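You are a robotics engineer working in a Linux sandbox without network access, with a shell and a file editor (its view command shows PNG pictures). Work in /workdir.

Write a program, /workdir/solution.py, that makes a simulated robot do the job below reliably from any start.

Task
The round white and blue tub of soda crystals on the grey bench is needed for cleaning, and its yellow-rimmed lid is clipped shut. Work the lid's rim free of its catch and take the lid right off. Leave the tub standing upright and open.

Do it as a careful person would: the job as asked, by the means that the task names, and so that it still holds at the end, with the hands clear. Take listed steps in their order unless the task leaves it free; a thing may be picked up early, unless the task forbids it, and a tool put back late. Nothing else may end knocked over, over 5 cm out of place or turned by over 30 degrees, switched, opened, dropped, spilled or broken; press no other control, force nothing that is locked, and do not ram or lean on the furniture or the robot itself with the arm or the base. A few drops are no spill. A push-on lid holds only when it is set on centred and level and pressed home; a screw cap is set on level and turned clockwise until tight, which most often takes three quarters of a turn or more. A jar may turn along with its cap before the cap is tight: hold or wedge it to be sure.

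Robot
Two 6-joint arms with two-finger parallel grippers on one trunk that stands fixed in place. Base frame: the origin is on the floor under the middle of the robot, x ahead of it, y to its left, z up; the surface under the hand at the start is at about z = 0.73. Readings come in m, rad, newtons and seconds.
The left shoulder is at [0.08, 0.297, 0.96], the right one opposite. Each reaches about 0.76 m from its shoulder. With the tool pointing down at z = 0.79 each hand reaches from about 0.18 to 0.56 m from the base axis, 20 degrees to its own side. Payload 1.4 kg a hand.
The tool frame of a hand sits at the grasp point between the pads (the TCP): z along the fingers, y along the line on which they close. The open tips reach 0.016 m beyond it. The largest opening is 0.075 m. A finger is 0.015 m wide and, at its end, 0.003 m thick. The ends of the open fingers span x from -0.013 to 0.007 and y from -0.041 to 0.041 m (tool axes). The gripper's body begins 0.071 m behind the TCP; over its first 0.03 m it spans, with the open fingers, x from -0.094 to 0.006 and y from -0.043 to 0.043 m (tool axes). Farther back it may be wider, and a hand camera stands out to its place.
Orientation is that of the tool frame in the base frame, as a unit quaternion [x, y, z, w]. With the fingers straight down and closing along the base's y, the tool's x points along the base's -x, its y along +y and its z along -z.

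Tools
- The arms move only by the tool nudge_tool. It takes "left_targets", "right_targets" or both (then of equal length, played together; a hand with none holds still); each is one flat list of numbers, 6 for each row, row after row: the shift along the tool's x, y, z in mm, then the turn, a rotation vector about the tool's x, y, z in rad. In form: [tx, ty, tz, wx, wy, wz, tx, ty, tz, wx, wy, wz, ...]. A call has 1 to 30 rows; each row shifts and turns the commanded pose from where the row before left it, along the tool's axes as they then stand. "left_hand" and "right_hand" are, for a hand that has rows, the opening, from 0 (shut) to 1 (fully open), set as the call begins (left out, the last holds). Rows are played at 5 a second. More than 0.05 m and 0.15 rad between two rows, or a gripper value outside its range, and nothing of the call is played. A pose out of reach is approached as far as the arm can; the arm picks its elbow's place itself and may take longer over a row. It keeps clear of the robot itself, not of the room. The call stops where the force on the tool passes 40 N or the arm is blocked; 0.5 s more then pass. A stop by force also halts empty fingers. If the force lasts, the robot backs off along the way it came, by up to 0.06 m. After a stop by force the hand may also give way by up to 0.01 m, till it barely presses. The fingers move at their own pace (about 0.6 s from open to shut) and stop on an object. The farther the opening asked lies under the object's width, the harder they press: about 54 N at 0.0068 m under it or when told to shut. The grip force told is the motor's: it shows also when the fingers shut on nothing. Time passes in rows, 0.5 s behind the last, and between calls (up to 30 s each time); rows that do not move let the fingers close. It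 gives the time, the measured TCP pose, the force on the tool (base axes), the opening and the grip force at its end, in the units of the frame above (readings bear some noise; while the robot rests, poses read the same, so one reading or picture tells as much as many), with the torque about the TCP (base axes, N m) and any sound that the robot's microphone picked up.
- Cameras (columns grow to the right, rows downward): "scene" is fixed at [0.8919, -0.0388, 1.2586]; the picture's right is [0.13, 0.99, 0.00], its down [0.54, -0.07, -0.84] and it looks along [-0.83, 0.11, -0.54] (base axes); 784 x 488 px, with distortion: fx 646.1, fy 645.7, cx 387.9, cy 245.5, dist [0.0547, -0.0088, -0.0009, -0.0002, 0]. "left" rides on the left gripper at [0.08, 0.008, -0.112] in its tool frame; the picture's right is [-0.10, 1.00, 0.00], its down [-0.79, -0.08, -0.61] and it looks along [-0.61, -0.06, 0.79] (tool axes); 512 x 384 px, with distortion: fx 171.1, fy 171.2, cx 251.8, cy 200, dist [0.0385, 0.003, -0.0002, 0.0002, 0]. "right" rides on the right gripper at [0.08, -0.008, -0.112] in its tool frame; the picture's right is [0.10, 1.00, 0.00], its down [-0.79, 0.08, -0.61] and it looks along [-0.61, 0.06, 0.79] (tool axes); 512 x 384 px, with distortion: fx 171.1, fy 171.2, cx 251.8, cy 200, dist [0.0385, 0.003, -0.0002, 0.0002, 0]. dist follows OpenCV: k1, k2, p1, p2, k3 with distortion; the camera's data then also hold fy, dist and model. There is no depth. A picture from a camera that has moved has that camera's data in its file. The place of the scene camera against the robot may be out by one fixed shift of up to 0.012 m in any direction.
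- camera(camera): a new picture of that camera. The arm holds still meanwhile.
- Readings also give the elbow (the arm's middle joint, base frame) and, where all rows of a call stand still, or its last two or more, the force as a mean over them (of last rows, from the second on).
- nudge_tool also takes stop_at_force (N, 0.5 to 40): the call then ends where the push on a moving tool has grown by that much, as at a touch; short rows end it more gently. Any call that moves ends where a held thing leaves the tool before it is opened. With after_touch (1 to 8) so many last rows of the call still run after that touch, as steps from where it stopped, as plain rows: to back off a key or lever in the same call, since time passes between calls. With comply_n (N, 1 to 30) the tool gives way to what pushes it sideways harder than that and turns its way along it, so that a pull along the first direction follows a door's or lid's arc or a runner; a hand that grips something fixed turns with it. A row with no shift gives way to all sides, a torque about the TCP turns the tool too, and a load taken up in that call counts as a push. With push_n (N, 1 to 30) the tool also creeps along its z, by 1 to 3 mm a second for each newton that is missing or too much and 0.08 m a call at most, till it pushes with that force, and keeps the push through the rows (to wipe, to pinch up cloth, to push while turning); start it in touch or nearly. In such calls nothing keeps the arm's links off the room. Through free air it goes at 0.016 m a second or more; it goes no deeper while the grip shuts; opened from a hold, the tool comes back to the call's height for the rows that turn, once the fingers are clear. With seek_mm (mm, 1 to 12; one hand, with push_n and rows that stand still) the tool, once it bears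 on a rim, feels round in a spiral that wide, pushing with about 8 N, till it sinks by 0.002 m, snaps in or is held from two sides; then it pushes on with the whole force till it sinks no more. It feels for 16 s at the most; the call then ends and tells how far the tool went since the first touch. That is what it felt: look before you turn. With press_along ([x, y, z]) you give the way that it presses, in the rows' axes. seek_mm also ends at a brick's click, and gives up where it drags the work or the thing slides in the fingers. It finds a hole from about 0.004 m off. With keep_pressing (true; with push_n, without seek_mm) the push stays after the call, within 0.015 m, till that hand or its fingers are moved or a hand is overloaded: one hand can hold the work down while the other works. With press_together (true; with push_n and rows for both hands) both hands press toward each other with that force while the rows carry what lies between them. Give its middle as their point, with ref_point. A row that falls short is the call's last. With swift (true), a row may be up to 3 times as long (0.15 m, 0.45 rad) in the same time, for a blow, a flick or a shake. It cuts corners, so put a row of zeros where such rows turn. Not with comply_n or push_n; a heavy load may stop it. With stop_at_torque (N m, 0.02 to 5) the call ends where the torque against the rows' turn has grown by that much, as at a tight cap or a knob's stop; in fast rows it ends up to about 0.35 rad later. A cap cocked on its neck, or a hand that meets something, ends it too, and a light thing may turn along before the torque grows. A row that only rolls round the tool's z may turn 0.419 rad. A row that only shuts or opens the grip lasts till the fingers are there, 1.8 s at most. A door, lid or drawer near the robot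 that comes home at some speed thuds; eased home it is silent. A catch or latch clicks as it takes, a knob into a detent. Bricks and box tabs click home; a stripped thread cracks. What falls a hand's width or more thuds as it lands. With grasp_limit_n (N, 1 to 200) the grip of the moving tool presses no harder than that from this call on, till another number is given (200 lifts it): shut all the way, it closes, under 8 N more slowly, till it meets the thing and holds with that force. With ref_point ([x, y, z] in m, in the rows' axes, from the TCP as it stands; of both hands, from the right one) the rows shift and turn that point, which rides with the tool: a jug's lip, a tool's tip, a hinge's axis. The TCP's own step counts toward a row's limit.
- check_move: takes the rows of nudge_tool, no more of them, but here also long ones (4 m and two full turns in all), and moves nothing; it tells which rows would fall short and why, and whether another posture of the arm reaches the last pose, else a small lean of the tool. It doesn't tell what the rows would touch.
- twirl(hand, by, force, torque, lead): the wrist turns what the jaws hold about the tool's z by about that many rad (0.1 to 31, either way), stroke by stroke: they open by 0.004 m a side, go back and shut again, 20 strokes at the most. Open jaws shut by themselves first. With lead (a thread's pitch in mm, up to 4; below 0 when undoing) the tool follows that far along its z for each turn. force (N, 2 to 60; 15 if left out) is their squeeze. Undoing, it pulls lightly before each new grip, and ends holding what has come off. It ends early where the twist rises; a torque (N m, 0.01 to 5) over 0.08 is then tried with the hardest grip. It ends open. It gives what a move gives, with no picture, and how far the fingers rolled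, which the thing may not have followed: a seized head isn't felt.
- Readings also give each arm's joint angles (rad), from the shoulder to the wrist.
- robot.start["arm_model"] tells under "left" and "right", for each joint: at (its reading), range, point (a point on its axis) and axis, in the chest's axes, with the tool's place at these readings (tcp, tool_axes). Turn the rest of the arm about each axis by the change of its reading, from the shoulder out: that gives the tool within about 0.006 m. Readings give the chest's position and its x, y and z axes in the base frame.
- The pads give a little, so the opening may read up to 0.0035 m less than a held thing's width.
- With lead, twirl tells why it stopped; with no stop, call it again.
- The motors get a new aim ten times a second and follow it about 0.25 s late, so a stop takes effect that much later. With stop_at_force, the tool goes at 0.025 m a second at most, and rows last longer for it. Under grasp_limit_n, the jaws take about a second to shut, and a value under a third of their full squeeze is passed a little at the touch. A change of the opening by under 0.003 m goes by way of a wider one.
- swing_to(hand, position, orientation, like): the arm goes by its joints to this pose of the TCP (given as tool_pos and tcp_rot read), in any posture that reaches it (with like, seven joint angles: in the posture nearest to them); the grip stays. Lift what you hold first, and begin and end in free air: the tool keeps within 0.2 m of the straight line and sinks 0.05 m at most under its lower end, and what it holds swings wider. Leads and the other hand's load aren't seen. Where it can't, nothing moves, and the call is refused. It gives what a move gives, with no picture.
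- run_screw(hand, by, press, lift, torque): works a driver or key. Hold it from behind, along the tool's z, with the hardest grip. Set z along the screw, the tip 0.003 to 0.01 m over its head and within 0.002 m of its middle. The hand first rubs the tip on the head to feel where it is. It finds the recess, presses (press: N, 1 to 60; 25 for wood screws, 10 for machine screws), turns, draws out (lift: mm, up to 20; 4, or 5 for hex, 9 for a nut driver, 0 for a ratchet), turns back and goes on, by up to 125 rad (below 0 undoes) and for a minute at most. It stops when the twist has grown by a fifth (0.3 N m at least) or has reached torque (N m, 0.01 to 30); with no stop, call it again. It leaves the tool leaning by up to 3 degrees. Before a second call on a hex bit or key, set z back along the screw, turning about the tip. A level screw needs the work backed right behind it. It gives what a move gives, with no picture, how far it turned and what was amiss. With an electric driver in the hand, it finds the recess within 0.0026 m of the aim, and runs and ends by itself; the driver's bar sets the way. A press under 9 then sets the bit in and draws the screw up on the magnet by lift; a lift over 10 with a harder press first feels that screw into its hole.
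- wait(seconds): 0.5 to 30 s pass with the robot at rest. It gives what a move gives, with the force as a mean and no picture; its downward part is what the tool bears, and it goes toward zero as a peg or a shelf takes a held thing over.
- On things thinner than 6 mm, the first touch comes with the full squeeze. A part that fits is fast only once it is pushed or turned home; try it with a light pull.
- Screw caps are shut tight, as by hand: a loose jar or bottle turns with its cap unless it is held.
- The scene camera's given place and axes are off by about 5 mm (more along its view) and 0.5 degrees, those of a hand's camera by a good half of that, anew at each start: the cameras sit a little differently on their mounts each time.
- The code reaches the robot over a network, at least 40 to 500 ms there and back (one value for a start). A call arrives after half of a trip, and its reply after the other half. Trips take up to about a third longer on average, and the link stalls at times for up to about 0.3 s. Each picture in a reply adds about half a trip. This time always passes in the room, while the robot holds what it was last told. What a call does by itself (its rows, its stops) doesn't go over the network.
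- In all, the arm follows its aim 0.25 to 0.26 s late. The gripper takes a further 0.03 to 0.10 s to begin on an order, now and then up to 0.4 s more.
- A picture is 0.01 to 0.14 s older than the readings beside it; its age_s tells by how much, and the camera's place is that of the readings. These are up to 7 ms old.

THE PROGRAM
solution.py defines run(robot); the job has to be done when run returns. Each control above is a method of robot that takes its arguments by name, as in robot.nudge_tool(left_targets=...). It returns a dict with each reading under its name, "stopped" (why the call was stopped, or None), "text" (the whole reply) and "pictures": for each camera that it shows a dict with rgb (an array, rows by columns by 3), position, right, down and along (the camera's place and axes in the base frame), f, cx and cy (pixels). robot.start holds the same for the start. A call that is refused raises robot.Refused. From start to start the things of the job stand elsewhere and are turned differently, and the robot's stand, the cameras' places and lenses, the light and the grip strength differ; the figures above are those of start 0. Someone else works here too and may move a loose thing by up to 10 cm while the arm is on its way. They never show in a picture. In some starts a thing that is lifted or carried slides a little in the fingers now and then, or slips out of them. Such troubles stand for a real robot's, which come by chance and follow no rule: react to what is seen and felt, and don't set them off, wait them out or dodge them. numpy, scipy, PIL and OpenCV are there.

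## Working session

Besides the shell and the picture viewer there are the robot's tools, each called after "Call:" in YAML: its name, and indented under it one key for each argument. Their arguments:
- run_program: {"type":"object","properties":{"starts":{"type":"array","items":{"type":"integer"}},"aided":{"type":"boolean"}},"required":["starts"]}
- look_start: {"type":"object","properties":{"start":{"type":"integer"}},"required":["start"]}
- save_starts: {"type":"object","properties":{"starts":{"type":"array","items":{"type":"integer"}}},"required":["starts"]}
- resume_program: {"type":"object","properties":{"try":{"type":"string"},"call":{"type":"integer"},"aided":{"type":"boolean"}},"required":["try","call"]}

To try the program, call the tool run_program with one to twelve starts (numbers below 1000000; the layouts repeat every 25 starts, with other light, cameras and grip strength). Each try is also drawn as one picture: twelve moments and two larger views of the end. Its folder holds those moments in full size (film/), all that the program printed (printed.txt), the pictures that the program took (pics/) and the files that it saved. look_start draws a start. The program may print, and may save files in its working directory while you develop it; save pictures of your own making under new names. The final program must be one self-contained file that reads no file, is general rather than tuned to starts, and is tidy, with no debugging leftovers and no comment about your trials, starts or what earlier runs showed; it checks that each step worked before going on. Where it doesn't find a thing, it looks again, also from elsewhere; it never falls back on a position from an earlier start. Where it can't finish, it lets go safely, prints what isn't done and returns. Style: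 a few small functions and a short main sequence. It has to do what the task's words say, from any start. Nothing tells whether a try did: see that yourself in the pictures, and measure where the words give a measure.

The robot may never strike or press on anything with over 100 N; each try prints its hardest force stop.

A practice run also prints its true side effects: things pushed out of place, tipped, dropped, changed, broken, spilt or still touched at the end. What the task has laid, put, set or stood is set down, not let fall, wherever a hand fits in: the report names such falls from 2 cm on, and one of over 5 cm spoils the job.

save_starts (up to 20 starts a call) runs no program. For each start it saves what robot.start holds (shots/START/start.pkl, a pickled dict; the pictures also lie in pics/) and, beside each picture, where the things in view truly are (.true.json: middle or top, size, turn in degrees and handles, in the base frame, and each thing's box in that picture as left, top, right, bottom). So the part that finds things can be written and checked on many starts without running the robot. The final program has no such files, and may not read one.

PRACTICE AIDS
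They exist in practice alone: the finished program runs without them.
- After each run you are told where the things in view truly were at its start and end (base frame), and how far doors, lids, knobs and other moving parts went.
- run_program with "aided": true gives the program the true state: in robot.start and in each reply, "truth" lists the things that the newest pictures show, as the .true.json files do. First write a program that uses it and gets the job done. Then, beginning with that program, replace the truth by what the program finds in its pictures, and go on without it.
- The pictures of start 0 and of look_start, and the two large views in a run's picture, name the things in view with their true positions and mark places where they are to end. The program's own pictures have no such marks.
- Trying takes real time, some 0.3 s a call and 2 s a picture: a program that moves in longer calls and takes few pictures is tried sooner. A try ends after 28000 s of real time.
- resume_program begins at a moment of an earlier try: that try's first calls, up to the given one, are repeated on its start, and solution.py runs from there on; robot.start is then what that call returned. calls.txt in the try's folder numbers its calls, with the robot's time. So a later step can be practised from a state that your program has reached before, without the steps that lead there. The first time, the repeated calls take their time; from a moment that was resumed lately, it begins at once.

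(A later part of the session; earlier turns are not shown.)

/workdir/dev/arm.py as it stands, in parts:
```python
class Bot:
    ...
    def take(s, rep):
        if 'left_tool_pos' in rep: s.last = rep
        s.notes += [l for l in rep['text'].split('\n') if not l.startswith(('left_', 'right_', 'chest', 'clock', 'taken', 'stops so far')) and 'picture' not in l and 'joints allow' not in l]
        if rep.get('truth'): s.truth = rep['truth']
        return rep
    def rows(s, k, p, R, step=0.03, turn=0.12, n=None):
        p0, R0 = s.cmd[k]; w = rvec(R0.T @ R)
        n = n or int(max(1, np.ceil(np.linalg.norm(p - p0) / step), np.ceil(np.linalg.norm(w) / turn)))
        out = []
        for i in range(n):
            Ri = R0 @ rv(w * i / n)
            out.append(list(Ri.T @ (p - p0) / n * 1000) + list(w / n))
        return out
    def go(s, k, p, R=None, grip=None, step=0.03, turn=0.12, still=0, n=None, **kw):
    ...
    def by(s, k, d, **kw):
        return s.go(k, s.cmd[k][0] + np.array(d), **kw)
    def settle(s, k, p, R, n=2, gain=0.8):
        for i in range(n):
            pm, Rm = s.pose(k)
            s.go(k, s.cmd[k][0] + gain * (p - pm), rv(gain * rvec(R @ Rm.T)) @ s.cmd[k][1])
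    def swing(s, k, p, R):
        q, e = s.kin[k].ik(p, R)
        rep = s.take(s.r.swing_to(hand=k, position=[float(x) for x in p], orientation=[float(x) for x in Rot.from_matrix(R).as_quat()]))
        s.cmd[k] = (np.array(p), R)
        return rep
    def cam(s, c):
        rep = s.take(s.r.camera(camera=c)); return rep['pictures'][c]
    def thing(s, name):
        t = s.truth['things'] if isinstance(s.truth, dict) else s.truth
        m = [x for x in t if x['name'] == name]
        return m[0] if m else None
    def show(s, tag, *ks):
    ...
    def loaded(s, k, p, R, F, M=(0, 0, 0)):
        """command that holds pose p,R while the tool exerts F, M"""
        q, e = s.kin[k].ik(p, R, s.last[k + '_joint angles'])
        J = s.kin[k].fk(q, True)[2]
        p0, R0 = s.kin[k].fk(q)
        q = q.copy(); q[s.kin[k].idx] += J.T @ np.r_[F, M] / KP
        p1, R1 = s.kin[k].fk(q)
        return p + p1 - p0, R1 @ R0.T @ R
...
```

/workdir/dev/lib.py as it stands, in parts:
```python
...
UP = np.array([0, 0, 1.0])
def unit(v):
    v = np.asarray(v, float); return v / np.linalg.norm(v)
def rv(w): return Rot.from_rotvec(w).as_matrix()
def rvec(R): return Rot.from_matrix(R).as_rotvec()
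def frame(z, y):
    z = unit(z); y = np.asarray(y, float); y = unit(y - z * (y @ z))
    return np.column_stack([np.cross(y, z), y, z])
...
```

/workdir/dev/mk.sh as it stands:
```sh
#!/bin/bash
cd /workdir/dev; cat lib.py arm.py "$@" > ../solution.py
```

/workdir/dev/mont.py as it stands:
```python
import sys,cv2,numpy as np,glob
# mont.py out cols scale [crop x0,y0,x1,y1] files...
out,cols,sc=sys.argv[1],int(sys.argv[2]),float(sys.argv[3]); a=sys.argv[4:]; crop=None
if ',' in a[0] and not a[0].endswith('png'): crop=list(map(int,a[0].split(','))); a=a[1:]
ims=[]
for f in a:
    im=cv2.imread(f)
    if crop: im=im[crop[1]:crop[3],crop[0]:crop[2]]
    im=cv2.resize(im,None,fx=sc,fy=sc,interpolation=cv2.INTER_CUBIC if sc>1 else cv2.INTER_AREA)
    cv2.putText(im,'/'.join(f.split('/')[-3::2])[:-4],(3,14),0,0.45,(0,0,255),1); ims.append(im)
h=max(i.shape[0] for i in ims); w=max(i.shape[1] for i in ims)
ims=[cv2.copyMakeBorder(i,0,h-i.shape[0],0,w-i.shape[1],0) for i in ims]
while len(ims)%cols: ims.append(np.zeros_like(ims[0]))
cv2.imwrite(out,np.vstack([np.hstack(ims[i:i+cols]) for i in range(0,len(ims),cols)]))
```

View /workdir/dev/v.png

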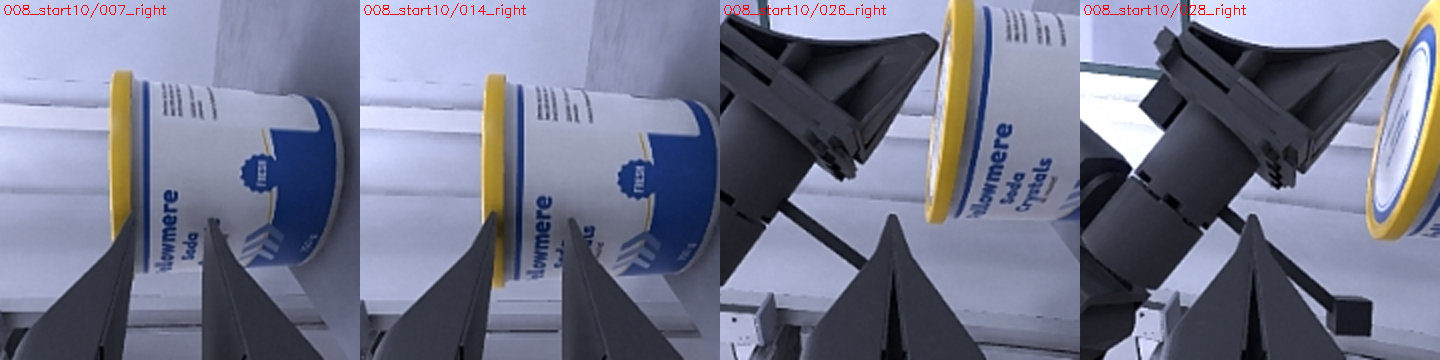

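```bash
cd /workdir/dev; cat > vis.py <<'E'
LID_R, LID_H, LABEL_R, LID_Z = 0.059, 0.010, 0.0485, 0.836
def cam_axes(pic): return np.array([pic['right'], pic['down'], pic['along']], float)
def rays(pic, px):
    K = np.array([[pic['f'], 0, pic['cx']], [0, pic['fy'], pic['cy']], [0, 0, 1]])
    return cv2.undistortPoints(np.asarray(px, float).reshape(-1, 1, 2), K, np.array(pic['dist'], float)).reshape(-1, 2)
def flat(pic, P):
    c = (np.atleast_2d(P) - pic['position']) @ cam_axes(pic).T
    return c[:, :2] / np.maximum(c[:, 2:], 0.01)
def pixels(pic, P):
    x = flat(pic, P); r2 = (x ** 2).sum(1, keepdims=True); k = pic['dist']
    return x * (1 + k[0] * r2 + k[1] * r2 ** 2) * [pic['f'], pic['fy']] + [pic['cx'], pic['cy']]
def circle(c, up, r, n=48):
    a = np.linspace(0, 2 * np.pi, n, endpoint=False)[:, None]
    e = unit(np.cross(up, [0.3, 1, 0]))
    return c + r * (np.cos(a) * e + np.sin(a) * np.cross(up, e))
def yellow_mask(pic):
    rgb = cv2.GaussianBlur(cv2.resize(pic['rgb'], None, fx=2, fy=2, interpolation=cv2.INTER_LINEAR).astype(np.float32), (0, 0), 1.0)
    r, g, b = rgb.transpose(2, 0, 1)
    y = np.minimum(r, 1.15 * g) - b
    peak = cv2.dilate(y, np.ones((9, 9), np.uint8))
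    return ((y > 0.4 * peak) & (peak > 25) & (y > 0.18 * r) & (g > 0.62 * r)).astype(np.uint8)
def outside(poly, x):
    h = cv2.convexHull(poly.astype(np.float32), returnPoints=False).ravel()
    v = poly[h]; e = np.roll(v, -1, 0) - v
    n = np.column_stack([e[:, 1], -e[:, 0]]) / (np.linalg.norm(e, axis=1, keepdims=True) + 1e-12)
    return (x @ n.T - (n * v).sum(1)).max(1)
def outline(c, up):
    return np.vstack([circle(c - up * LID_H / 2, up, LID_R), circle(c + up * LID_H * 0.3, up, LID_R), circle(c + up * LID_H / 2, up, LID_R - 0.002)])
def fit_lid(pic, edge, c0, up0=UP, lean=0.08, spread=(0.05, 0.05, 0.02)):
    def pose(v): return c0 + v[:3], unit(up0 + v[3] * np.cross(up0, [0, 1, 0]) + v[4] * np.cross(up0, [1, 0, 0]))
    def gaps(v):
        c, up = pose(v)
        d = outside(flat(pic, outline(c, up)), edge)
        if unit(pic['position'] - c) @ up > 0.25:
            l = outside(flat(pic, circle(c + up * LID_H * 0.4, up, LABEL_R)), edge)
            d = np.where(np.abs(l) < np.abs(d), l, d)
        return d * pic['f']
    v = np.zeros(5)
    for scale in (12, 4, 1.2, 0.6):
        def cost(v):
            d = gaps(v) / scale
            return np.r_[d / np.sqrt(1 + d * d) * np.sqrt(60 / len(d)), v[:3] / spread, v[3:] / lean]
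        v = least_squares(cost, v, x_scale=[.01, .01, .01, .1, .1], max_nfev=12, method='lm', ftol=1e-4, xtol=1e-4).x if 0 else least_squares(cost, v, x_scale=[.01, .01, .01, .1, .1], max_nfev=12, ftol=1e-4).x
    c, up = pose(v)
    good = np.abs(gaps(v)) < 1.2
    return c, up, good
def lid_cover(pic, mask, c, up):
    """share of the expected yellow that is yellow; share of label that is not"""
    want = np.zeros_like(mask); 
    def hull(P): return cv2.convexHull(np.clip(pixels(pic, P) * 2 + 0.5, -4000, 4000).round().astype(np.int32))
    cv2.fillConvexPoly(want, hull(outline(c, up)), 1)
    if (pic['position'] - c) @ up > LID_H / 2:
        cv2.fillConvexPoly(want, hull(circle(c + up * LID_H * 0.4, up, LABEL_R)), 0)
    return (want & mask).sum() / max(want.sum(), 1), want
def find_lid(pic, near=None, up0=UP, lean=0.08, zs=0.02):
    mask = yellow_mask(pic)
    n, lab, st, cen = cv2.connectedComponentsWithStats(cv2.dilate(mask, np.ones((15, 15), np.uint8)))
    best = None
    for i in np.argsort(-st[1:, 4])[:5] + 1:
        m = mask * (lab == i).astype(np.uint8)
        if m.sum() < 150: continue
        px = np.vstack(cv2.findContours(m, cv2.RETR_LIST, cv2.CHAIN_APPROX_NONE)[0]).reshape(-1, 2)
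        px = px[(px > 1).all(1) & (px < np.array(m.shape[::-1]) - 2).all(1)]
        if len(px) < 40: continue
        edge = rays(pic, (px[::max(1, len(px) // 300)] - 0.5) / 2)
        D = np.column_stack([edge, np.ones(len(edge))]) @ cam_axes(pic); D /= np.linalg.norm(D, axis=1, keepdims=True)
        a, b = np.unravel_index(np.argmin(D @ D.T), (len(D),) * 2)
        mid = unit(D[a] + D[b]); dist = LID_R / np.linalg.norm(D[a] - D[b]) * 2
        starts = [pic['position'] + mid * dist]
        if near is not None: starts.append(near)
        elif mid[2] < -0.2: starts.append(pic['position'] + mid * (LID_Z - pic['position'][2]) / mid[2])
        for c0 in starts:
            if (np.linalg.norm(c0 - near) > 0.16 if near is not None else abs(c0[2] - LID_Z) > 0.08): continue
            c, up, good = fit_lid(pic, edge, c0, up0, lean, (0.05, 0.05, 0.05))
            cover, want = lid_cover(pic, mask, c, up)
            score = cover * good.mean()
            if best is None or score > best[2]: best = (c, up, score, cover)
    return best
def draw_lid(pic, c, up, s=2):
    im = cv2.resize(pic['rgb'][:, :, ::-1], None, fx=s, fy=s, interpolation=cv2.INTER_CUBIC)
    for P in (outline(c, up), circle(c + up * LID_H * .4, up, LABEL_R)):
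        cv2.polylines(im, [cv2.convexHull(((pixels(pic, P) * s + (s - 1) / 2) * 16).clip(-1e6, 1e6).astype(np.int32))], True, (0, 0, 255), 1, cv2.LINE_AA, 4)
    return im
def load_pic(f):
    p = json.load(open(f[:-4] + '.json')); p = {k: np.array(v) if isinstance(v, list) else v for k, v in p.items()}
    p['rgb'] = cv2.imread(f)[:, :, ::-1].copy(); return p
E
cat > tv.py <<'E'
exec(open('lib.py').read()); exec(open('vis.py').read())
import time
for s in range(40):
    t=json.load(open(f'../shots/{s}/pics/000_scene.true.json'))
    d=pickle.load(open(f'../shots/{s}/start.pkl','rb'))
    c=np.array([th for th in t['things'] if th['name']=='lid'][0]['centre'])
    o=f'{s:2d}'
    for k in('scene','left','right'):
        t0=time.time(); r=find_lid(d['pictures'][k],lean=0.02 if k=='scene' else .08)
        o+=f' | {k[0]} '+(f'{((r[0]-c)*1000).round().astype(int)} t{np.degrees(np.arccos(r[1][2])):.0f} s{r[2]:.2f} c{r[3]:.2f}' if r else 'none').ljust(34)+f'{time.time()-t0:.1f}'
    print(o)
E
python3 tv.py
```

```text
 0 | s [ 2 -6 -9] t0 s0.64 c0.88         0.2 | l [14 -7 -1] t2 s0.49 c0.74         0.2 | r [ -10 -568   26] t1 s0.11 c0.27   0.2
 1 | s [ 14  24 -24] t0 s0.59 c0.83      0.2 | l [ 20 -11   9] t4 s0.22 c0.32      0.1 | r [-241 -431   41] t1 s0.06 c0.18   0.1
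 2 | s [-22  -4 -17] t0 s0.54 c0.84      0.4 | l [ 56 -32  -1] t2 s0.00 c0.01      0.1 | r [ 30  -8 -33] t2 s0.46 c0.62      0.3
 3 | s [264  53  -3] t0 s0.05 c0.14      0.3 | l [-235 -252   26] t1 s0.09 c0.22   0.2 | r [ 25  -8 -18] t5 s0.43 c0.57      0.3
 4 | s [  1 -36 -52] t0 s0.13 c0.30      0.4 | l [-3 10 -3] t3 s0.24 c0.48         0.2 | r [-158 -571   18] t1 s0.06 c0.15   0.2
 5 | s [-10   6 -13] t0 s0.61 c0.86      0.1 | l [-14   0   8] t3 s0.03 c0.04      0.1 | r [-117 -376   12] t1 s0.06 c0.15   0.2
 6 | s [-3  6 -8] t0 s0.64 c0.87         0.1 | l [  5 -22 -10] t0 s0.48 c0.68      0.2 | r [-165 -453   15] t1 s0.05 c0.13   0.1
 7 | s [  3  12 -14] t0 s0.61 c0.85      0.1 | l [-5 33 -7] t1 s0.03 c0.04         0.1 | r [-32 -25  29] t3 s0.08 c0.13      0.2
 8 | s [-5 -3 -9] t0 s0.62 c0.88         0.2 | l [-55  10   3] t3 s0.02 c0.03      0.1 | r [-199 -411   26] t0 s0.05 c0.13   0.2
 9 | s [ -3  -7 -12] t0 s0.63 c0.88      0.3 | l [ 78 -23 -41] t8 s0.49 c0.55      0.2 | r [-143 -439   19] t1 s0.06 c0.15   0.2
10 | s [ -5  -3 -14] t1 s0.44 c0.82      0.2 | l [ 53  -9 -29] t8 s0.42 c0.54      0.2 | r [ 36 100  -6] t3 s0.13 c0.18      0.2
11 | s [ -58 -535   -4] t0 s0.14 c0.25   0.4 | l [198  82   8] t0 s0.03 c0.06      0.2 | r [ 61  72 -45] t6 s0.49 c0.51      0.2
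12 | s [ 4  5 -1] t0 s0.08 c0.26         0.3 | l [-17  12   2] t1 s0.00 c0.00      0.1 | r [-174 -504    5] t1 s0.08 c0.17   0.2
13 | s [ -4 -10 -24] t1 s0.56 c0.85      0.2 | l [ 24  -8 -13] t3 s0.40 c0.60      0.2 | r [-214 -517   18] t0 s0.06 c0.17   0.1
14 | s [ -1  -6 -12] t0 s0.47 c0.84      0.4 | l [33 -9 -4] t4 s0.36 c0.53         0.3 | r [15  1  9] t4 s0.32 c0.43         0.2
15 | s [-4 -3 -8] t0 s0.62 c0.86         0.1 | l [-15  10   4] t1 s0.02 c0.04      0.1 | r [ -30 -459    7] t1 s0.08 c0.18   0.2
16 | s [ -9  -3 -15] t0 s0.62 c0.86      0.1 | l [ 34 -50 -29] t11 s0.49 c0.51     0.1 | r [-7  8 -2] t2 s0.66 c0.86         0.2
17 | s [ 14  -1 -20] t0 s0.64 c0.85      0.2 | l [-185 -421    1] t10 s0.44 c0.69  0.2 | r [-38 -39  16] t1 s0.07 c0.10      0.2
18 | s [ -2  -9 -11] t0 s0.62 c0.88      0.2 | l [ 48  -2 -49] t3 s0.31 c0.45      0.3 | r [ 48  -1 -52] t2 s0.29 c0.33      0.2
19 | s [-19   2 -17] t0 s0.57 c0.85      0.1 | l [  3 -12 -19] t1 s0.22 c0.43      0.2 | r [ 65  27 -55] t3 s0.18 c0.20      0.2
20 | s [-14  11 -17] t0 s0.47 c0.82      0.2 | l [-49  73  -2] t3 s0.04 c0.10      0.2 | r [-231 -414   25] t1 s0.04 c0.11   0.1
21 | s [ -7 -19 -15] t0 s0.62 c0.86      0.2 | l [-19  16   7] t3 s0.04 c0.06      0.1 | r [-35 -26   1] t2 s0.09 c0.13      0.2
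22 | s [ -5   3 -19] t1 s0.62 c0.86      0.2 | l [ 5  3 -5] t1 s0.50 c0.71         0.3 | r [  0  -1 -12] t1 s0.47 c0.62      0.4
23 | s [-19  10 -22] t0 s0.59 c0.86      0.1 | l [ 46 -19 -70] t6 s0.34 c0.35      0.2 | r [17  3 11] t4 s0.12 c0.27         0.3
24 | s [  8  -7 -19] t1 s0.43 c0.80      0.3 | l [-166 -315  -42] t4 s0.08 c0.13   0.2 | r [  4 -25  -7] t1 s0.51 c0.69      0.3
25 | s [ 4  1 10] t1 s0.23 c0.55         0.2 | l [ 45 -20 -37] t4 s0.19 c0.23      0.3 | r [  11 -654  -38] t13 s0.64 c0.81  0.2
26 | s [ -4  11 -19] t0 s0.64 c0.87      0.1 | l [ 88 -28 -31] t10 s0.30 c0.32     0.1 | r [109  40 -42] t2 s0.10 c0.12      0.2
27 | s [  4 -17 -17] t0 s0.44 c0.81      0.4 | l none                              0.0 | r [-306 -339   35] t0 s0.04 c0.12   0.2
28 | s [ -1   2 -14] t0 s0.63 c0.87      0.4 | l [-242 -265   18] t1 s0.10 c0.27   0.2 | r [ 21 -13  -9] t4 s0.53 c0.66      0.3
29 | s [  6  17 -31] t0 s0.59 c0.82      0.2 | l [13  6 -8] t1 s0.17 c0.32         0.2 | r [ 8  5 -4] t2 s0.52 c0.73         0.3
30 | s [-5 10 -8] t0 s0.64 c0.88         0.1 | l [ 51 -55 -30] t3 s0.14 c0.17      0.1 | r [-114 -382    5] t1 s0.06 c0.15   0.1
31 | s [ -2 -12 -15] t0 s0.62 c0.87      0.3 | l [-257 -419   -2] t11 s0.43 c0.70  0.2 | r [-155 -462    7] t0 s0.06 c0.14   0.1
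32 | s [ -4 -20  -6] t0 s0.62 c0.88      0.3 | l [-136 -281   16] t1 s0.07 c0.14   0.2 | r [-135 -381   10] t0 s0.05 c0.14   0.1
33 | s [-10  11 -18] t0 s0.60 c0.85      0.1 | l [-60  11   8] t1 s0.00 c0.00      0.1 | r [-18   7   9] t4 s0.05 c0.08      0.2
34 | s [ 9 -1 -1] t0 s0.65 c0.90         0.1 | l [ 13 -22   4] t3 s0.02 c0.04      0.1 | r [24  3  3] t1 s0.34 c0.57         0.3
35 | s [ -7  23 -16] t0 s0.57 c0.84      0.2 | l [ 36 -12  -9] t4 s0.36 c0.55      0.2 | r [-208 -530   15] t0 s0.06 c0.15   0.1
36 | s [  0  15 -17] t1 s0.36 c0.75      0.3 | l [ 35 -20  -4] t5 s0.25 c0.36      0.1 | r [ 9  7 -5] t1 s0.53 c0.75         0.3
37 | s [-15   0 -18] t0 s0.60 c0.86      0.1 | l [ 44  -6 -22] t3 s0.44 c0.48      0.2 | r [-180 -513    7] t1 s0.08 c0.16   0.1
38 | s [-10  17 -33] t0 s0.10 c0.32      0.2 | l [-33  14  12] t3 s0.00 c0.01      0.1 | r [-216 -506   22] t1 s0.07 c0.19   0.1
39 | s [ -1  10 -18] t1 s0.52 c0.84      0.3 | l [139 -29 -74] t9 s0.60 c0.67      0.2 | r [32 -5  0] t5 s0.32 c0.44         0.2
```

```bash
cd /workdir/dev; cat > tv2.py <<'E'
exec(open('lib.py').read()); exec(open('vis.py').read())
import sys
ims=[];ms=[]
for s in map(int,sys.argv[1:]):
    t=json.load(open(f'../shots/{s}/pics/000_scene.true.json'))
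    d=pickle.load(open(f'../shots/{s}/start.pkl','rb')); pic=d['pictures']['scene']
    c=np.array([th for th in t['things'] if th['name']=='lid'][0]['centre'])
    r=find_lid(pic,lean=.02)
    x,y=(pixels(pic,c)[0]*2).astype(int)
    cr=lambda im:cv2.copyMakeBorder(im,200,200,200,200,0)[y+60:y+340,x+50:x+350]
    ims.append(cr(draw_lid(pic,r[0],r[1]))); ms.append(cr(cv2.cvtColor(yellow_mask(pic)*255,cv2.COLOR_GRAY2BGR)))
    P=pixels(pic,circle(c+UP*.004,UP,.054,8)).round().astype(int); print(s,[tuple(pic['rgb'][min(b,487),a].tolist()) for a,b in P])
cv2.imwrite('v.png',np.vstack([np.hstack(ims),np.hstack(ms)]))
E
python3 tv2.py 0 4 11 12 25 38
```

```text
0 [(125, 123, 146), (136, 131, 155), (248, 219, 89), (251, 254, 255), (254, 254, 255), (254, 253, 179), (139, 133, 156), (125, 122, 144)]
4 [(161, 163, 190), (252, 252, 188), (129, 168, 231), (191, 217, 255), (251, 255, 255), (196, 175, 106), (200, 204, 230), (208, 210, 231)]
11 [(79, 77, 98), (55, 51, 62), (255, 255, 241), (136, 182, 250), (255, 255, 255), (148, 192, 252), (255, 254, 220), (199, 195, 219)]
12 [(255, 255, 205), (176, 176, 206), (180, 182, 213), (181, 185, 213), (228, 203, 109), (250, 255, 255), (182, 208, 244), (162, 194, 253)]
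25 [(110, 154, 236), (104, 146, 213), (239, 248, 194), (188, 166, 82), (218, 192, 73), (221, 196, 71), (242, 251, 192), (117, 151, 187)]
38 [(219, 235, 245), (254, 255, 220), (158, 164, 194), (193, 202, 230), (194, 187, 161), (254, 255, 224), (220, 238, 253), (180, 211, 253)]
```

View /workdir/dev/v.png

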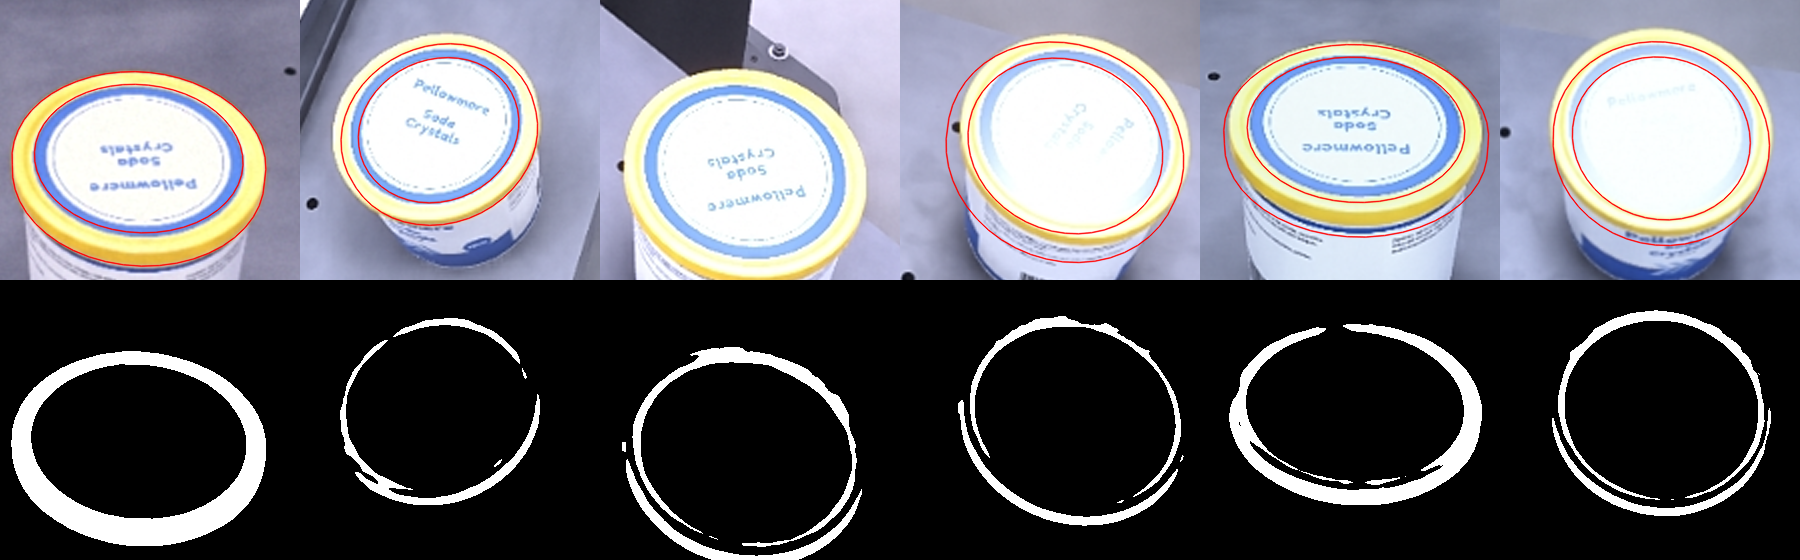

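```bash
cd /workdir/dev; python3 - <<'E'
s=open('vis.py').read()
s=s.replace("0.010, 0.0485,","0.010, 0.047,")
a=s.index("    y = np.minimum(r, 1.15"); b=s.index("def outside")
s=s[:a]+'''    y = (np.minimum(r, 1.15 * g) - b) / (r + 20)
    strong = (y > 0.25) & (g > 0.62 * r)
    near = cv2.dilate(strong.astype(np.uint8), np.ones((31, 31), np.uint8)) > 0
    need = 0.2 - 0.16 * np.clip((np.minimum(r, g) - 200) / 40, 0, 1)
    return (near & (y > need) & (g > 0.62 * r)).astype(np.uint8)
'''+s[b:]
open('vis.py','w').write(s)
E
python3 tv2.py 0 4 11 12 25 38 >/dev/null; cp v.png v1.png
cat > tv3.py <<'E'
exec(open('lib.py').read()); exec(open('vis.py').read())
import sys
ims=[]
c=np.array(eval(sys.argv[1]))
for f in sys.argv[2:]:
    pic=load_pic(f); r=find_lid(pic,near=c)
    print(f,((r[0]-c)*1000).round(1),r[1],r[2:])
    ims.append(draw_lid(pic,r[0],r[1])[100:520,350:650])
cv2.imwrite('v2.png',np.hstack(ims))
E
python3 tv3.py "[.643,.011,.836]" ../runs/004_start6/pics/0{03,10,14}_left.png ../runs/005_start6/pics/0{07,18,20}_left.png
python3 -c "
import cv2,numpy as np
cv2.imwrite('v.png',np.vstack([cv2.imread('v1.png'),cv2.imread('v2.png')]))"
```

```text
../runs/004_start6/pics/003_left.png [11.7 -7.4 -6. ] [-0.0065 -0.058   0.9983] (np.float64(0.46991343794050644), np.float64(0.7643528705741148))
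../runs/004_start6/pics/010_left.png [ 12.5 -11.1  -3.7] [ 0.0003 -0.0612  0.9981] (np.float64(0.8825714184649962), np.float64(0.9453032104637337))
../runs/004_start6/pics/014_left.png [ 13.8 -14.1   2.4] [-0.0526  0.0146  0.9985] (np.float64(0.9027652505446623), np.float64(0.9113425925925925))
../runs/005_start6/pics/007_left.png [ 12.6 -11.8  -2.6] [-0.0037 -0.0516  0.9987] (np.float64(0.9592471385178629), np.float64(0.9615585774058577))
../runs/005_start6/pics/018_left.png [ 11.9 -10.6  -3.2] [ 0.008  -0.0615  0.9981] (np.float64(0.8526562097120757), np.float64(0.9495058014611087))
../runs/005_start6/pics/020_left.png [ 11.4 -10.3  -3.2] [ 0.003  -0.0608  0.9981] (np.float64(0.8969306986346169), np.float64(0.9455711920529801))
```

View /workdir/dev/v.png

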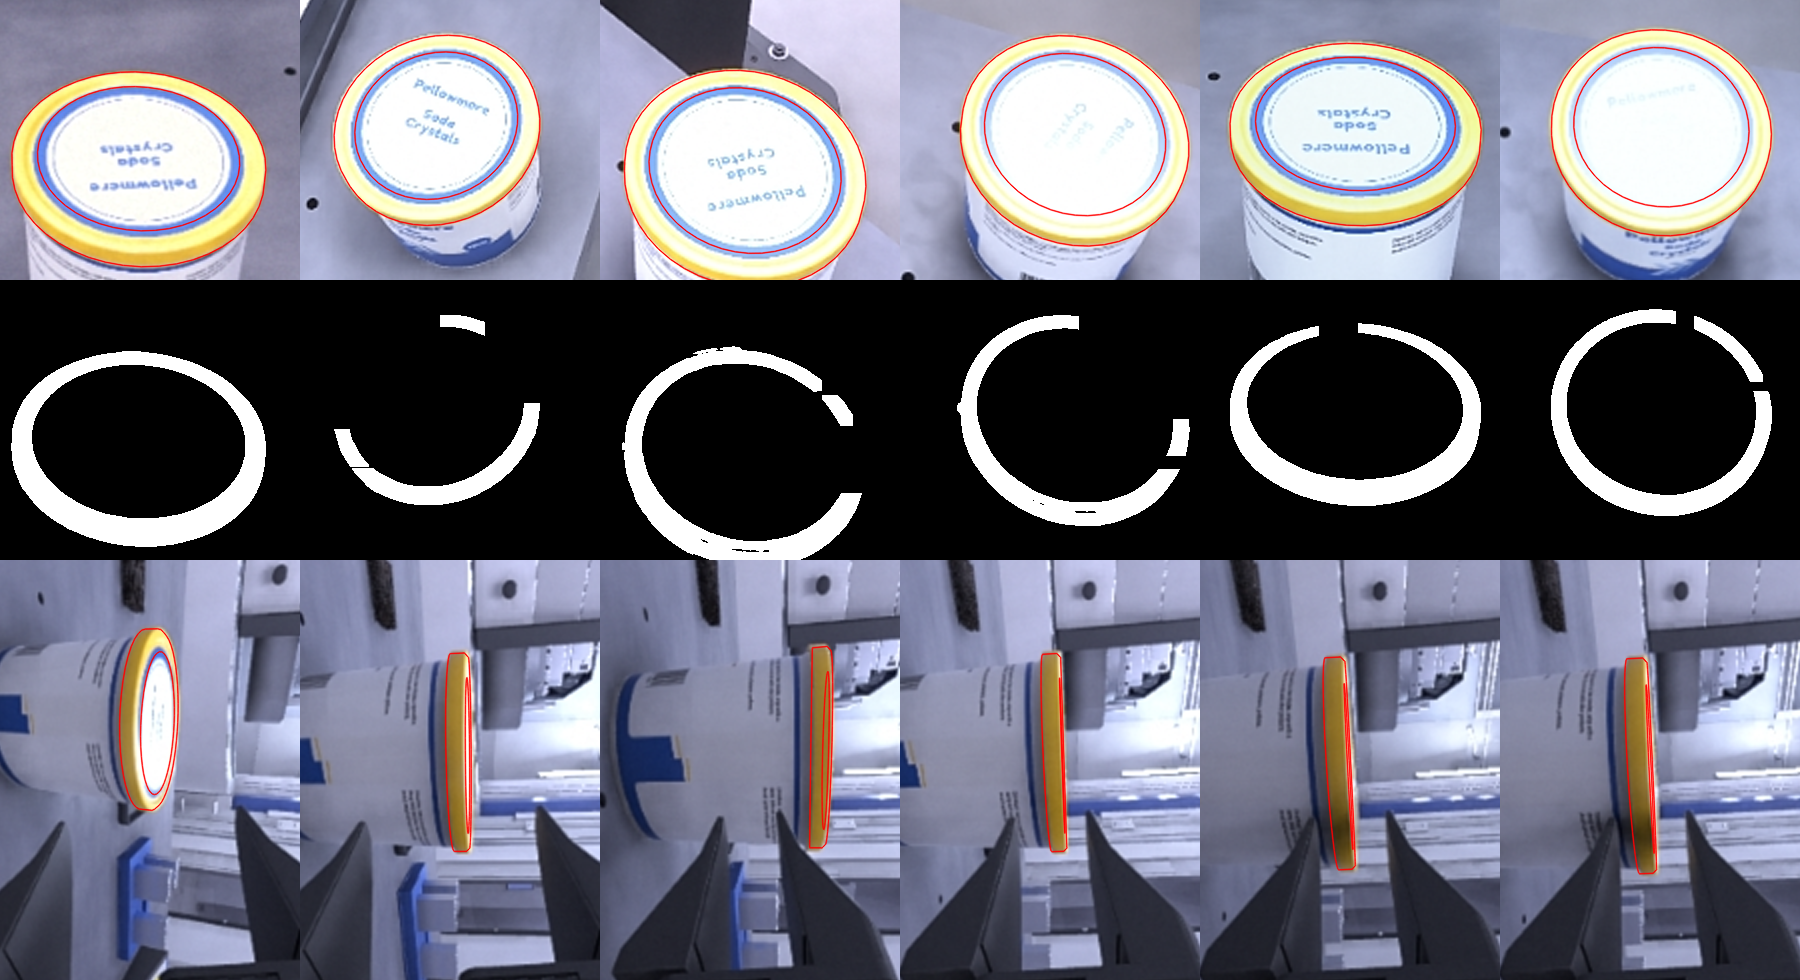

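```bash
cd /workdir/dev; sed -i 's/LID_R, LID_H, LABEL_R, LID_Z = .*/LID_R, LID_H, LABEL_R, LID_Z = 0.0578, 0.010, 0.0475, 0.836/' vis.py
sed -i 's/cat lib.py arm.py/cat lib.py vis.py arm.py/' mk.sh
cat >> arm.py <<'E'
BASE = {'left': np.array([.06, .3, 0]), 'right': np.array([.06, -.3, 0])}
def toward(k, c): return unit((c - BASE[k]) * [1, 1, 0])
def both(b, tg, step=.015, turn=.1, still=0, n=None, **kw):
    n = n or max(len(b.rows(k, *t, step, turn)) for k, t in tg.items())
    a = {k + '_targets': [float(x) for r in b.rows(k, *t, n=n) + [[0] * 6] * still for x in r] for k, t in tg.items()}
    rep = b.take(b.r.nudge_tool(**a, **kw))
    for k in tg: b.cmd[k] = tg[k] if not rep['stopped'] else b.pose(k)
    return rep
def pinch(b, k, c, u, pitch=0.0, roll=None):
    R = rv(np.cross(UP, u) * pitch) @ frame(u, (UP if k == 'left' else -UP) * (roll or 1))
    b.swing(k, c - u * .12 + UP * .04, rv(np.cross(UP, u) * max(0, 0.25 - pitch)) @ R)
    b.go(k, c - u * .1 + UP * .025, R, grip=0.5)
    cl, up, sc, cv = find_lid(b.cam(k), near=c); print('seen', (cl - c) * 1000, up, sc)
    R = rv(np.cross(UP, up)) @ R; u = rv(np.cross(UP, up)) @ u
    p = cl - u * .085 - R[:, 2] * .0
    b.go(k, p, R); b.settle(k, p, R, n=1)
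    cl, up, sc, cv = find_lid(b.cam(k), near=cl, up0=up, lean=.02); print('seen', (cl - c) * 1000, up, sc)
    b.by(k, cl - u * .048 - R[:, 2] * .012 - b.pose(k)[0], step=.005)
    b.by(k, [0, 0, 0], grip=0, still=4); b.cam(k); b.show('pinch', k)
def press_pose(b, h, c, pitch, off):
    uh = toward(h, c); a = np.radians(pitch); z = uh * np.cos(a) - UP * np.sin(a)
    R = frame(z, np.cross(UP, uh)); p = c + off + UP * .005 - z * .014
    b.swing(h, p + UP * .06, R); b.by(h, [0, 0, 0], grip=0)
    cl, up, sc, cv = find_lid(b.cam(h), near=c); print('seen', (cl - c) * 1000, up, sc)
    p = p + cl - c
    b.go(h, p + UP * .01, R); b.settle(h, p + UP * .005, R, n=1)
    return p, R
E
cat > e6.py <<'E'
def run(robot):
    b = Bot(robot)
    c = np.array(b.thing('lid')['centre'])
    k, h = 'right', 'left'
    u, uh = toward(k, c), toward(h, c)
    b.by(h, [-0.05, 0.12 * np.sign(BASE[h][1]), 0.05])
    pinch(b, k, c, u)
    pl, Rl = b.pose(k)
    c = np.array(b.thing('lid')['centre'])
    pr, Rr = press_pose(b, h, c, 55, u * .03)
    for P in (4, 10):
        b.go(h, *b.loaded(h, pr, Rr, -UP * P), step=.015); b.cam(h); b.show(f'P{P}', h)
    for F, P in ((4, 10), (7, 12), (10, 15), (13, 18), (16, 22)):
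        both(b, {k: b.loaded(k, pl, Rl, UP * F), h: b.loaded(h, pr, Rr, -UP * P)}); b.cam(k); b.show(f'F{F}', k, h)
        if b.last['stopped']: break
    b.cam('scene')
E
./mk.sh e6.py
```

```text
(no output)
```

Call:
run_program:
  starts: [10]
  aided: true

```text
start 10: the program ran to its end; ended at 28 s after 24 calls; force stops 0; side effects: soda tub/cap is still touched; picture: runs/009_start10/film.png
truly, at the start (base frame, m): soda crystals tub middle [0.624, 0.184, 0.784], turned -62.0 degrees; lid middle [0.624, 0.184, 0.836], turned -62.0 degrees; aluminium blank middle [0.541, -0.251, 0.771], turned -135.0 degrees; aluminium blank middle [0.601, -0.191, 0.771], turned -135.0 degrees; blank rack middle [0.588, -0.239, 0.741], turned -135.0 degrees; aluminium blank middle [0.636, -0.227, 0.771], turned -135.0 degrees; light switch middle [0.405, -0.412, 0.782], turned to 60.0 degrees (shut 0.0, open 60.0); vice switch middle [0.356, -0.462, 0.782], turned to 0.0 degrees (shut 0.0, open 60.0); main switch middle [0.455, -0.467, 0.795], turned to 90.0 degrees (shut 0.0, open 90.0)
truly, at the end (base frame, m): soda crystals tub middle [0.632, 0.191, 0.784], turned -63.0 degrees; lid middle [0.632, 0.191, 0.836], turned -63.0 degrees; milled heart middle [0.757, -0.071, 0.743], turned -138.0 degrees; milled heart middle [0.804, -0.024, 0.743], turned -131.0 degrees; parts tray middle [0.758, -0.069, 0.739], turned -134.0 degrees; chip brush middle [0.935, 0.136, 0.738], turned -131.0 degrees; aluminium blank middle [0.601, -0.191, 0.771], turned -135.0 degrees; aluminium blank middle [0.636, -0.227, 0.771], turned -135.0 degrees; blank rack middle [0.588, -0.239, 0.741], turned -135.0 degrees; aluminium blank middle [0.541,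 -0.251, 0.771], turned -135.0 degrees
truly, parts that move: light switch turns from 0 (shut) to 60 (open) degrees: 60 at the start, 60 to 60 on the way, 60 at the end; vice switch turns from 0 (shut) to 60 (open) degrees: 0 at the start, 0 to 0 on the way, 0 at the end; main switch turns from 0 (shut) to 90 (open) degrees: 90 at the start, 90 to 90 on the way, 90 at the end
seen [-12.5611   5.5906  28.338 ] [-0.084   0.0023  0.9965] 0.5457095785595247
seen [-14.2726   4.8519  27.8824] [-0.0826  0.0109  0.9965] 0.8945798452418661
[pinch] t=12.5 stop=None
   r p=[0.5637 0.15   0.8584] dq=[ 0.    0.01 -0.02  0.    0.   -0.  ] F=[-4.0, -3.7, 3.6] w=0.0083
   tub [0.631, 0.191, 0.784] yaw -63.0 tilt 0   lid [0.631, 0.191, 0.836] yaw -63.0 tilt 0
seen [ 7.5486 -2.5803  6.6068] [-0.0466 -0.0085  0.9989] 0.6148574402238453
[P4] t=20.3 stop=None
   l p=[0.6519 0.2089 0.8615] dq=[-0.    0.03  0.02  0.03  0.    0.  ] F=[6.5, -1.9, 7.4] w=0.0
   tub [0.632, 0.191, 0.784] yaw -63.0 tilt 0   lid [0.632, 0.191, 0.836] yaw -63.0 tilt 0
[P10] t=22.5 stop=None
   l p=[0.6512 0.21   0.8594] dq=[0.   0.08 0.04 0.09 0.   0.  ] F=[6.1, -1.2, 10.8] w=0.0
   tub [0.632, 0.191, 0.784] yaw -63.0 tilt 0   lid [0.632, 0.191, 0.836] yaw -63.0 tilt 0
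[F4] t=24.6 stop=None
   r p=[0.5652 0.1491 0.8623] dq=[ 0.   -0.03 -0.02 -0.09 -0.   -0.02] F=[1.2, 1.7, -5.8] w=0.0083
   l p=[0.6512 0.21   0.8592] dq=[0.   0.08 0.04 0.09 0.   0.  ] F=[4.2, -0.4, 10.8] w=0.0
   tub [0.632, 0.191, 0.784] yaw -63.0 tilt 0   lid [0.632, 0.191, 0.836] yaw -63.0 tilt 0
[F7] t=27.0 stop=stopped in row 3 (right hand): the arm was blocked; the commanded pose is now the measured one
   r p=[0.5652 0.1488 0.859 ] dq=[-0.  0. -0. -0. -0. -0.] F=[1.3, 1.9, -0.4] w=0.0083
   l p=[0.6552 0.2086 0.8645] dq=[ 0. -0. -0.  0.  0. -0.] F=[-2.2, 0.7, -0.1] w=0.0
   tub [0.632, 0.191, 0.784] yaw -63.0 tilt 0   lid [0.632, 0.191, 0.836] yaw -63.0 tilt 0 stopped in row 3 (right hand): the arm was blocked; the commanded pose is now the measured one
```

```bash
cd /workdir/dev; cat >> arm.py <<'E'
def play(b, paths, **kw):
    a = {}
    for k, path in paths.items():
        p0, R0 = b.cmd[k]; rows = []
        for p, R in path:
            rows += list(R0.T @ (p - p0) * 1000) + list(rvec(R0.T @ R)); p0, R0 = p, R
        a[k + '_targets'] = [float(x) for x in rows]
    rep = b.take(b.r.nudge_tool(**a, **kw))
    for k in paths: b.cmd[k] = paths[k][-1] if not rep['stopped'] else b.pose(k)
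    return rep
E
cat > e7.py <<'E'
def run(robot):
    b = Bot(robot)
    c = np.array(b.thing('lid')['centre'])
    k, h = 'right', 'left'
    u, uh = toward(k, c), toward(h, c)
    b.by(h, [-0.05, 0.12 * np.sign(BASE[h][1]), 0.05])
    pinch(b, k, c, u)
    pl, Rl = b.pose(k)
    c = np.array(b.thing('lid')['centre'])
    pr, Rr = press_pose(b, h, c, 55, u * .03)
    for Fm in (7, 10, 14, 18):
        b.go(h, *b.loaded(h, pr, Rr, -UP * 8), step=.015)
        s = np.r_[np.linspace(0, 1, 15)[1:], np.linspace(1, 0, 15)[1:]]
        play(b, {k: [b.loaded(k, pl, Rl, UP * Fm * x) for x in s], h: [b.loaded(h, pr, Rr, -UP * (8 + Fm * x)) for x in s]})
        b.cam(k); b.show(f'F{Fm}', k, h)
        if b.last['stopped']: break
    b.cam('scene')
E
./mk.sh e7.py
```

```text
(no output)
```

Call:
run_program:
  starts: [10]
  aided: true

```text
start 10: the program ran to its end; ended at 50 s after 28 calls; force stops 0; side effects: soda tub/cap is still touched; picture: runs/010_start10/film.png
truly, at the start (base frame, m): soda crystals tub middle [0.624, 0.184, 0.784], turned -62.0 degrees; lid middle [0.624, 0.184, 0.836], turned -62.0 degrees; aluminium blank middle [0.541, -0.251, 0.771], turned -135.0 degrees; aluminium blank middle [0.601, -0.191, 0.771], turned -135.0 degrees; blank rack middle [0.588, -0.239, 0.741], turned -135.0 degrees; aluminium blank middle [0.636, -0.227, 0.771], turned -135.0 degrees; light switch middle [0.405, -0.412, 0.782], turned to 60.0 degrees (shut 0.0, open 60.0); vice switch middle [0.356, -0.462, 0.782], turned to 0.0 degrees (shut 0.0, open 60.0); main switch middle [0.455, -0.467, 0.795], turned to 90.0 degrees (shut 0.0, open 90.0)
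truly, at the end (base frame, m): soda crystals tub middle [0.634, 0.194, 0.784], turned -63.0 degrees; lid middle [0.635, 0.195, 0.837], turned -63.0 degrees; milled heart middle [0.757, -0.071, 0.743], turned -138.0 degrees; milled heart middle [0.804, -0.024, 0.743], turned -131.0 degrees; parts tray middle [0.758, -0.069, 0.739], turned -134.0 degrees; chip brush middle [0.935, 0.136, 0.738], turned -131.0 degrees; aluminium blank middle [0.601, -0.191, 0.771], turned -135.0 degrees; aluminium blank middle [0.636, -0.227, 0.771], turned -135.0 degrees; blank rack middle [0.588, -0.239, 0.741], turned -135.0 degrees; aluminium blank middle [0.541, -0.251, 0.771], turned -135.0 degrees
truly, parts that move: light switch turns from 0 (shut) to 60 (open) degrees: 60 at the start, 60 to 60 on the way, 60 at the end; vice switch turns from 0 (shut) to 60 (open) degrees: 0 at the start, 0 to 0 on the way, 0 at the end; main switch turns from 0 (shut) to 90 (open) degrees: 90 at the start, 90 to 90 on the way, 90 at the end
seen [-12.5611   5.5906  28.338 ] [-0.084   0.0023  0.9965] 0.5457095785595247
seen [-14.3833   5.0068  28.2218] [-0.0799  0.0072  0.9968] 0.9279255816717291
[pinch] t=12.5 stop=None
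   r p=[0.5648 0.1504 0.8587] dq=[ 0.    0.01 -0.01 -0.01  0.   -0.01] F=[-3.3, -5.0, 3.6] w=0.0083
   tub [0.632, 0.192, 0.784] yaw -63.0 tilt 0   lid [0.632, 0.192, 0.836] yaw -63.0 tilt 0
seen [ 7.6406 -2.751   6.7474] [-0.0422 -0.0093  0.9991] 0.6310528615115771
[F7] t=27.2 stop=None
   r p=[0.5658 0.15   0.8587] dq=[ 0. -0.  0.  0.  0. -0.] F=[0.2, -0.4, 0.9] w=0.0083
   l p=[0.653  0.2101 0.8599] dq=[-0.    0.05  0.05  0.06  0.   -0.  ] F=[1.3, -0.5, 8.8] w=0.0
   tub [0.633, 0.192, 0.784] yaw -63.0 tilt 0   lid [0.633, 0.192, 0.836] yaw -63.0 tilt 0
[F10] t=35.2 stop=None
   r p=[0.5644 0.1512 0.8592] dq=[-0.   -0.    0.    0.    0.   -0.01] F=[5.2, 5.0, -4.5] w=0.0083
   l p=[0.653  0.2084 0.8606] dq=[-0.    0.06  0.03  0.08  0.   -0.  ] F=[9.7, -0.4, 8.7] w=0.0
   tub [0.632, 0.192, 0.784] yaw -63.0 tilt 0   lid [0.632, 0.192, 0.836] yaw -63.0 tilt 0
[F14] t=43.2 stop=None
   r p=[0.565  0.1513 0.8601] dq=[ 0.   -0.    0.    0.    0.   -0.01] F=[5.1, 5.1, -4.5] w=0.0083
   l p=[0.6533 0.2105 0.8599] dq=[ 0.    0.05  0.05  0.06  0.01 -0.  ] F=[-12.0, 1.5, 6.8] w=0.0
   tub [0.632, 0.192, 0.784] yaw -63.0 tilt 0   lid [0.633, 0.192, 0.837] yaw -63.0 tilt 0
[F18] t=48.7 stop=stopped in row 15 (left hand): the arm was blocked; the commanded pose is now the measured one
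   r p=[0.5679 0.1532 0.8622] dq=[-0.  0. -0.  0. -0.  0.] F=[-1.4, -1.1, -0.2] w=0.0083
   l p=[0.6551 0.2098 0.8627] dq=[-0.  0. -0.  0.  0.  0.] F=[-13.8, 1.8, -1.2] w=0.0
   tub [0.634, 0.194, 0.785] yaw -63.0 tilt 1   lid [0.635, 0.195, 0.837] yaw -63.0 tilt 1 right hand out of reach, approached as far as the arm can: row 14 (row 14: joint 4 at its end (1 is at the shoulder); short by 0.016 m and 0.052 rad) stopped in row 15 (left hand): the arm was blocked; the commanded pose is now the measured one
```

```bash
cd /workdir/dev; python3 mont.py v.png 5 3 196,80,316,230 $(ls ../runs/010_start10/pics/*right.png | tail -5); ls ../runs/010_start10/film; python3 -c "
import pickle
for t,c,r in pickle.load(open('../runs/010_start10/log.pkl','rb'))[-2:]: print(t,[l for l in r['text'].split('\n') if not l.startswith(('left_','right_'))], r.keys())"
```

```text
00_0s.png
01_5s.png
02_10s.png
03_10s.png
04_16s.png
05_27s.png
06_35s.png
07_43s.png
08_49s.png
09_49s.png
10_50s.png
11_50s.png
F14 ['clock: 43.2', "left joints allow a turn about the tool's z of: [2.094, -2.094]", "right joints allow a turn about the tool's z of: [3.665, -0.349]", 'chest position: [-0.0003, -0.0, 0.9599]', 'chest axes: [[1.0, 0.0, 0.0002], [0.0, 1.0, 0.0001], [-0.0002, -0.0001, 1.0]]'] dict_keys(['stopped', 'text', 'clock', 'left_tool_pos', 'left_tcp_rot', 'left_force', 'left_moment', 'left_grip_width', 'left_grasp_force', 'left_joint angles', 'left_elbow', 'right_tool_pos', 'right_tcp_rot', 'right_force', 'right_moment', 'right_grip_width', 'right_grasp_force', 'right_joint angles', 'right_elbow', "left joints allow a turn about the tool's z of", "right joints allow a turn about the tool's z of", 'chest position', 'chest axes', 'truth'])
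F18 ['clock: 48.7', 'right hand out of reach, approached as far as the arm can: row 14 (row 14: joint 4 at its end (1 is at the shoulder); short by 0.016 m and 0.052 rad)', "left joints allow a turn about the tool's z of: [2.094, -2.094]", "right joints allow a turn about the tool's z of: [3.665, -0.349]", 'chest position: [-0.0001, 0.0001, 0.9599]', 'chest axes: [[1.0, 0.0, 0.0], [0.0, 1.0, 0.0], [0.0, 0.0, 1.0]]', 'stops so far: 1', 'stopped in row 15 (left hand): the arm was blocked; the commanded pose is now the measured one'] dict_keys(['stopped', 'text', 'clock', 'left_tool_pos', 'left_tcp_rot', 'left_force', 'left_moment', 'left_grip_width', 'left_grasp_force', 'left_joint angles', 'left_elbow', 'right_tool_pos', 'right_tcp_rot', 'right_force', 'right_moment', 'right_grip_width', 'right_grasp_force', 'right_joint angles', 'right_elbow', 'right hand out of reach, approached as far as the arm can', "left joints allow a turn about the tool's z of", "right joints allow a turn about the tool's z of", 'chest position', 'chest axes', 'stops so far', 'stopped in row 15 (left hand)', 'truth'])
```

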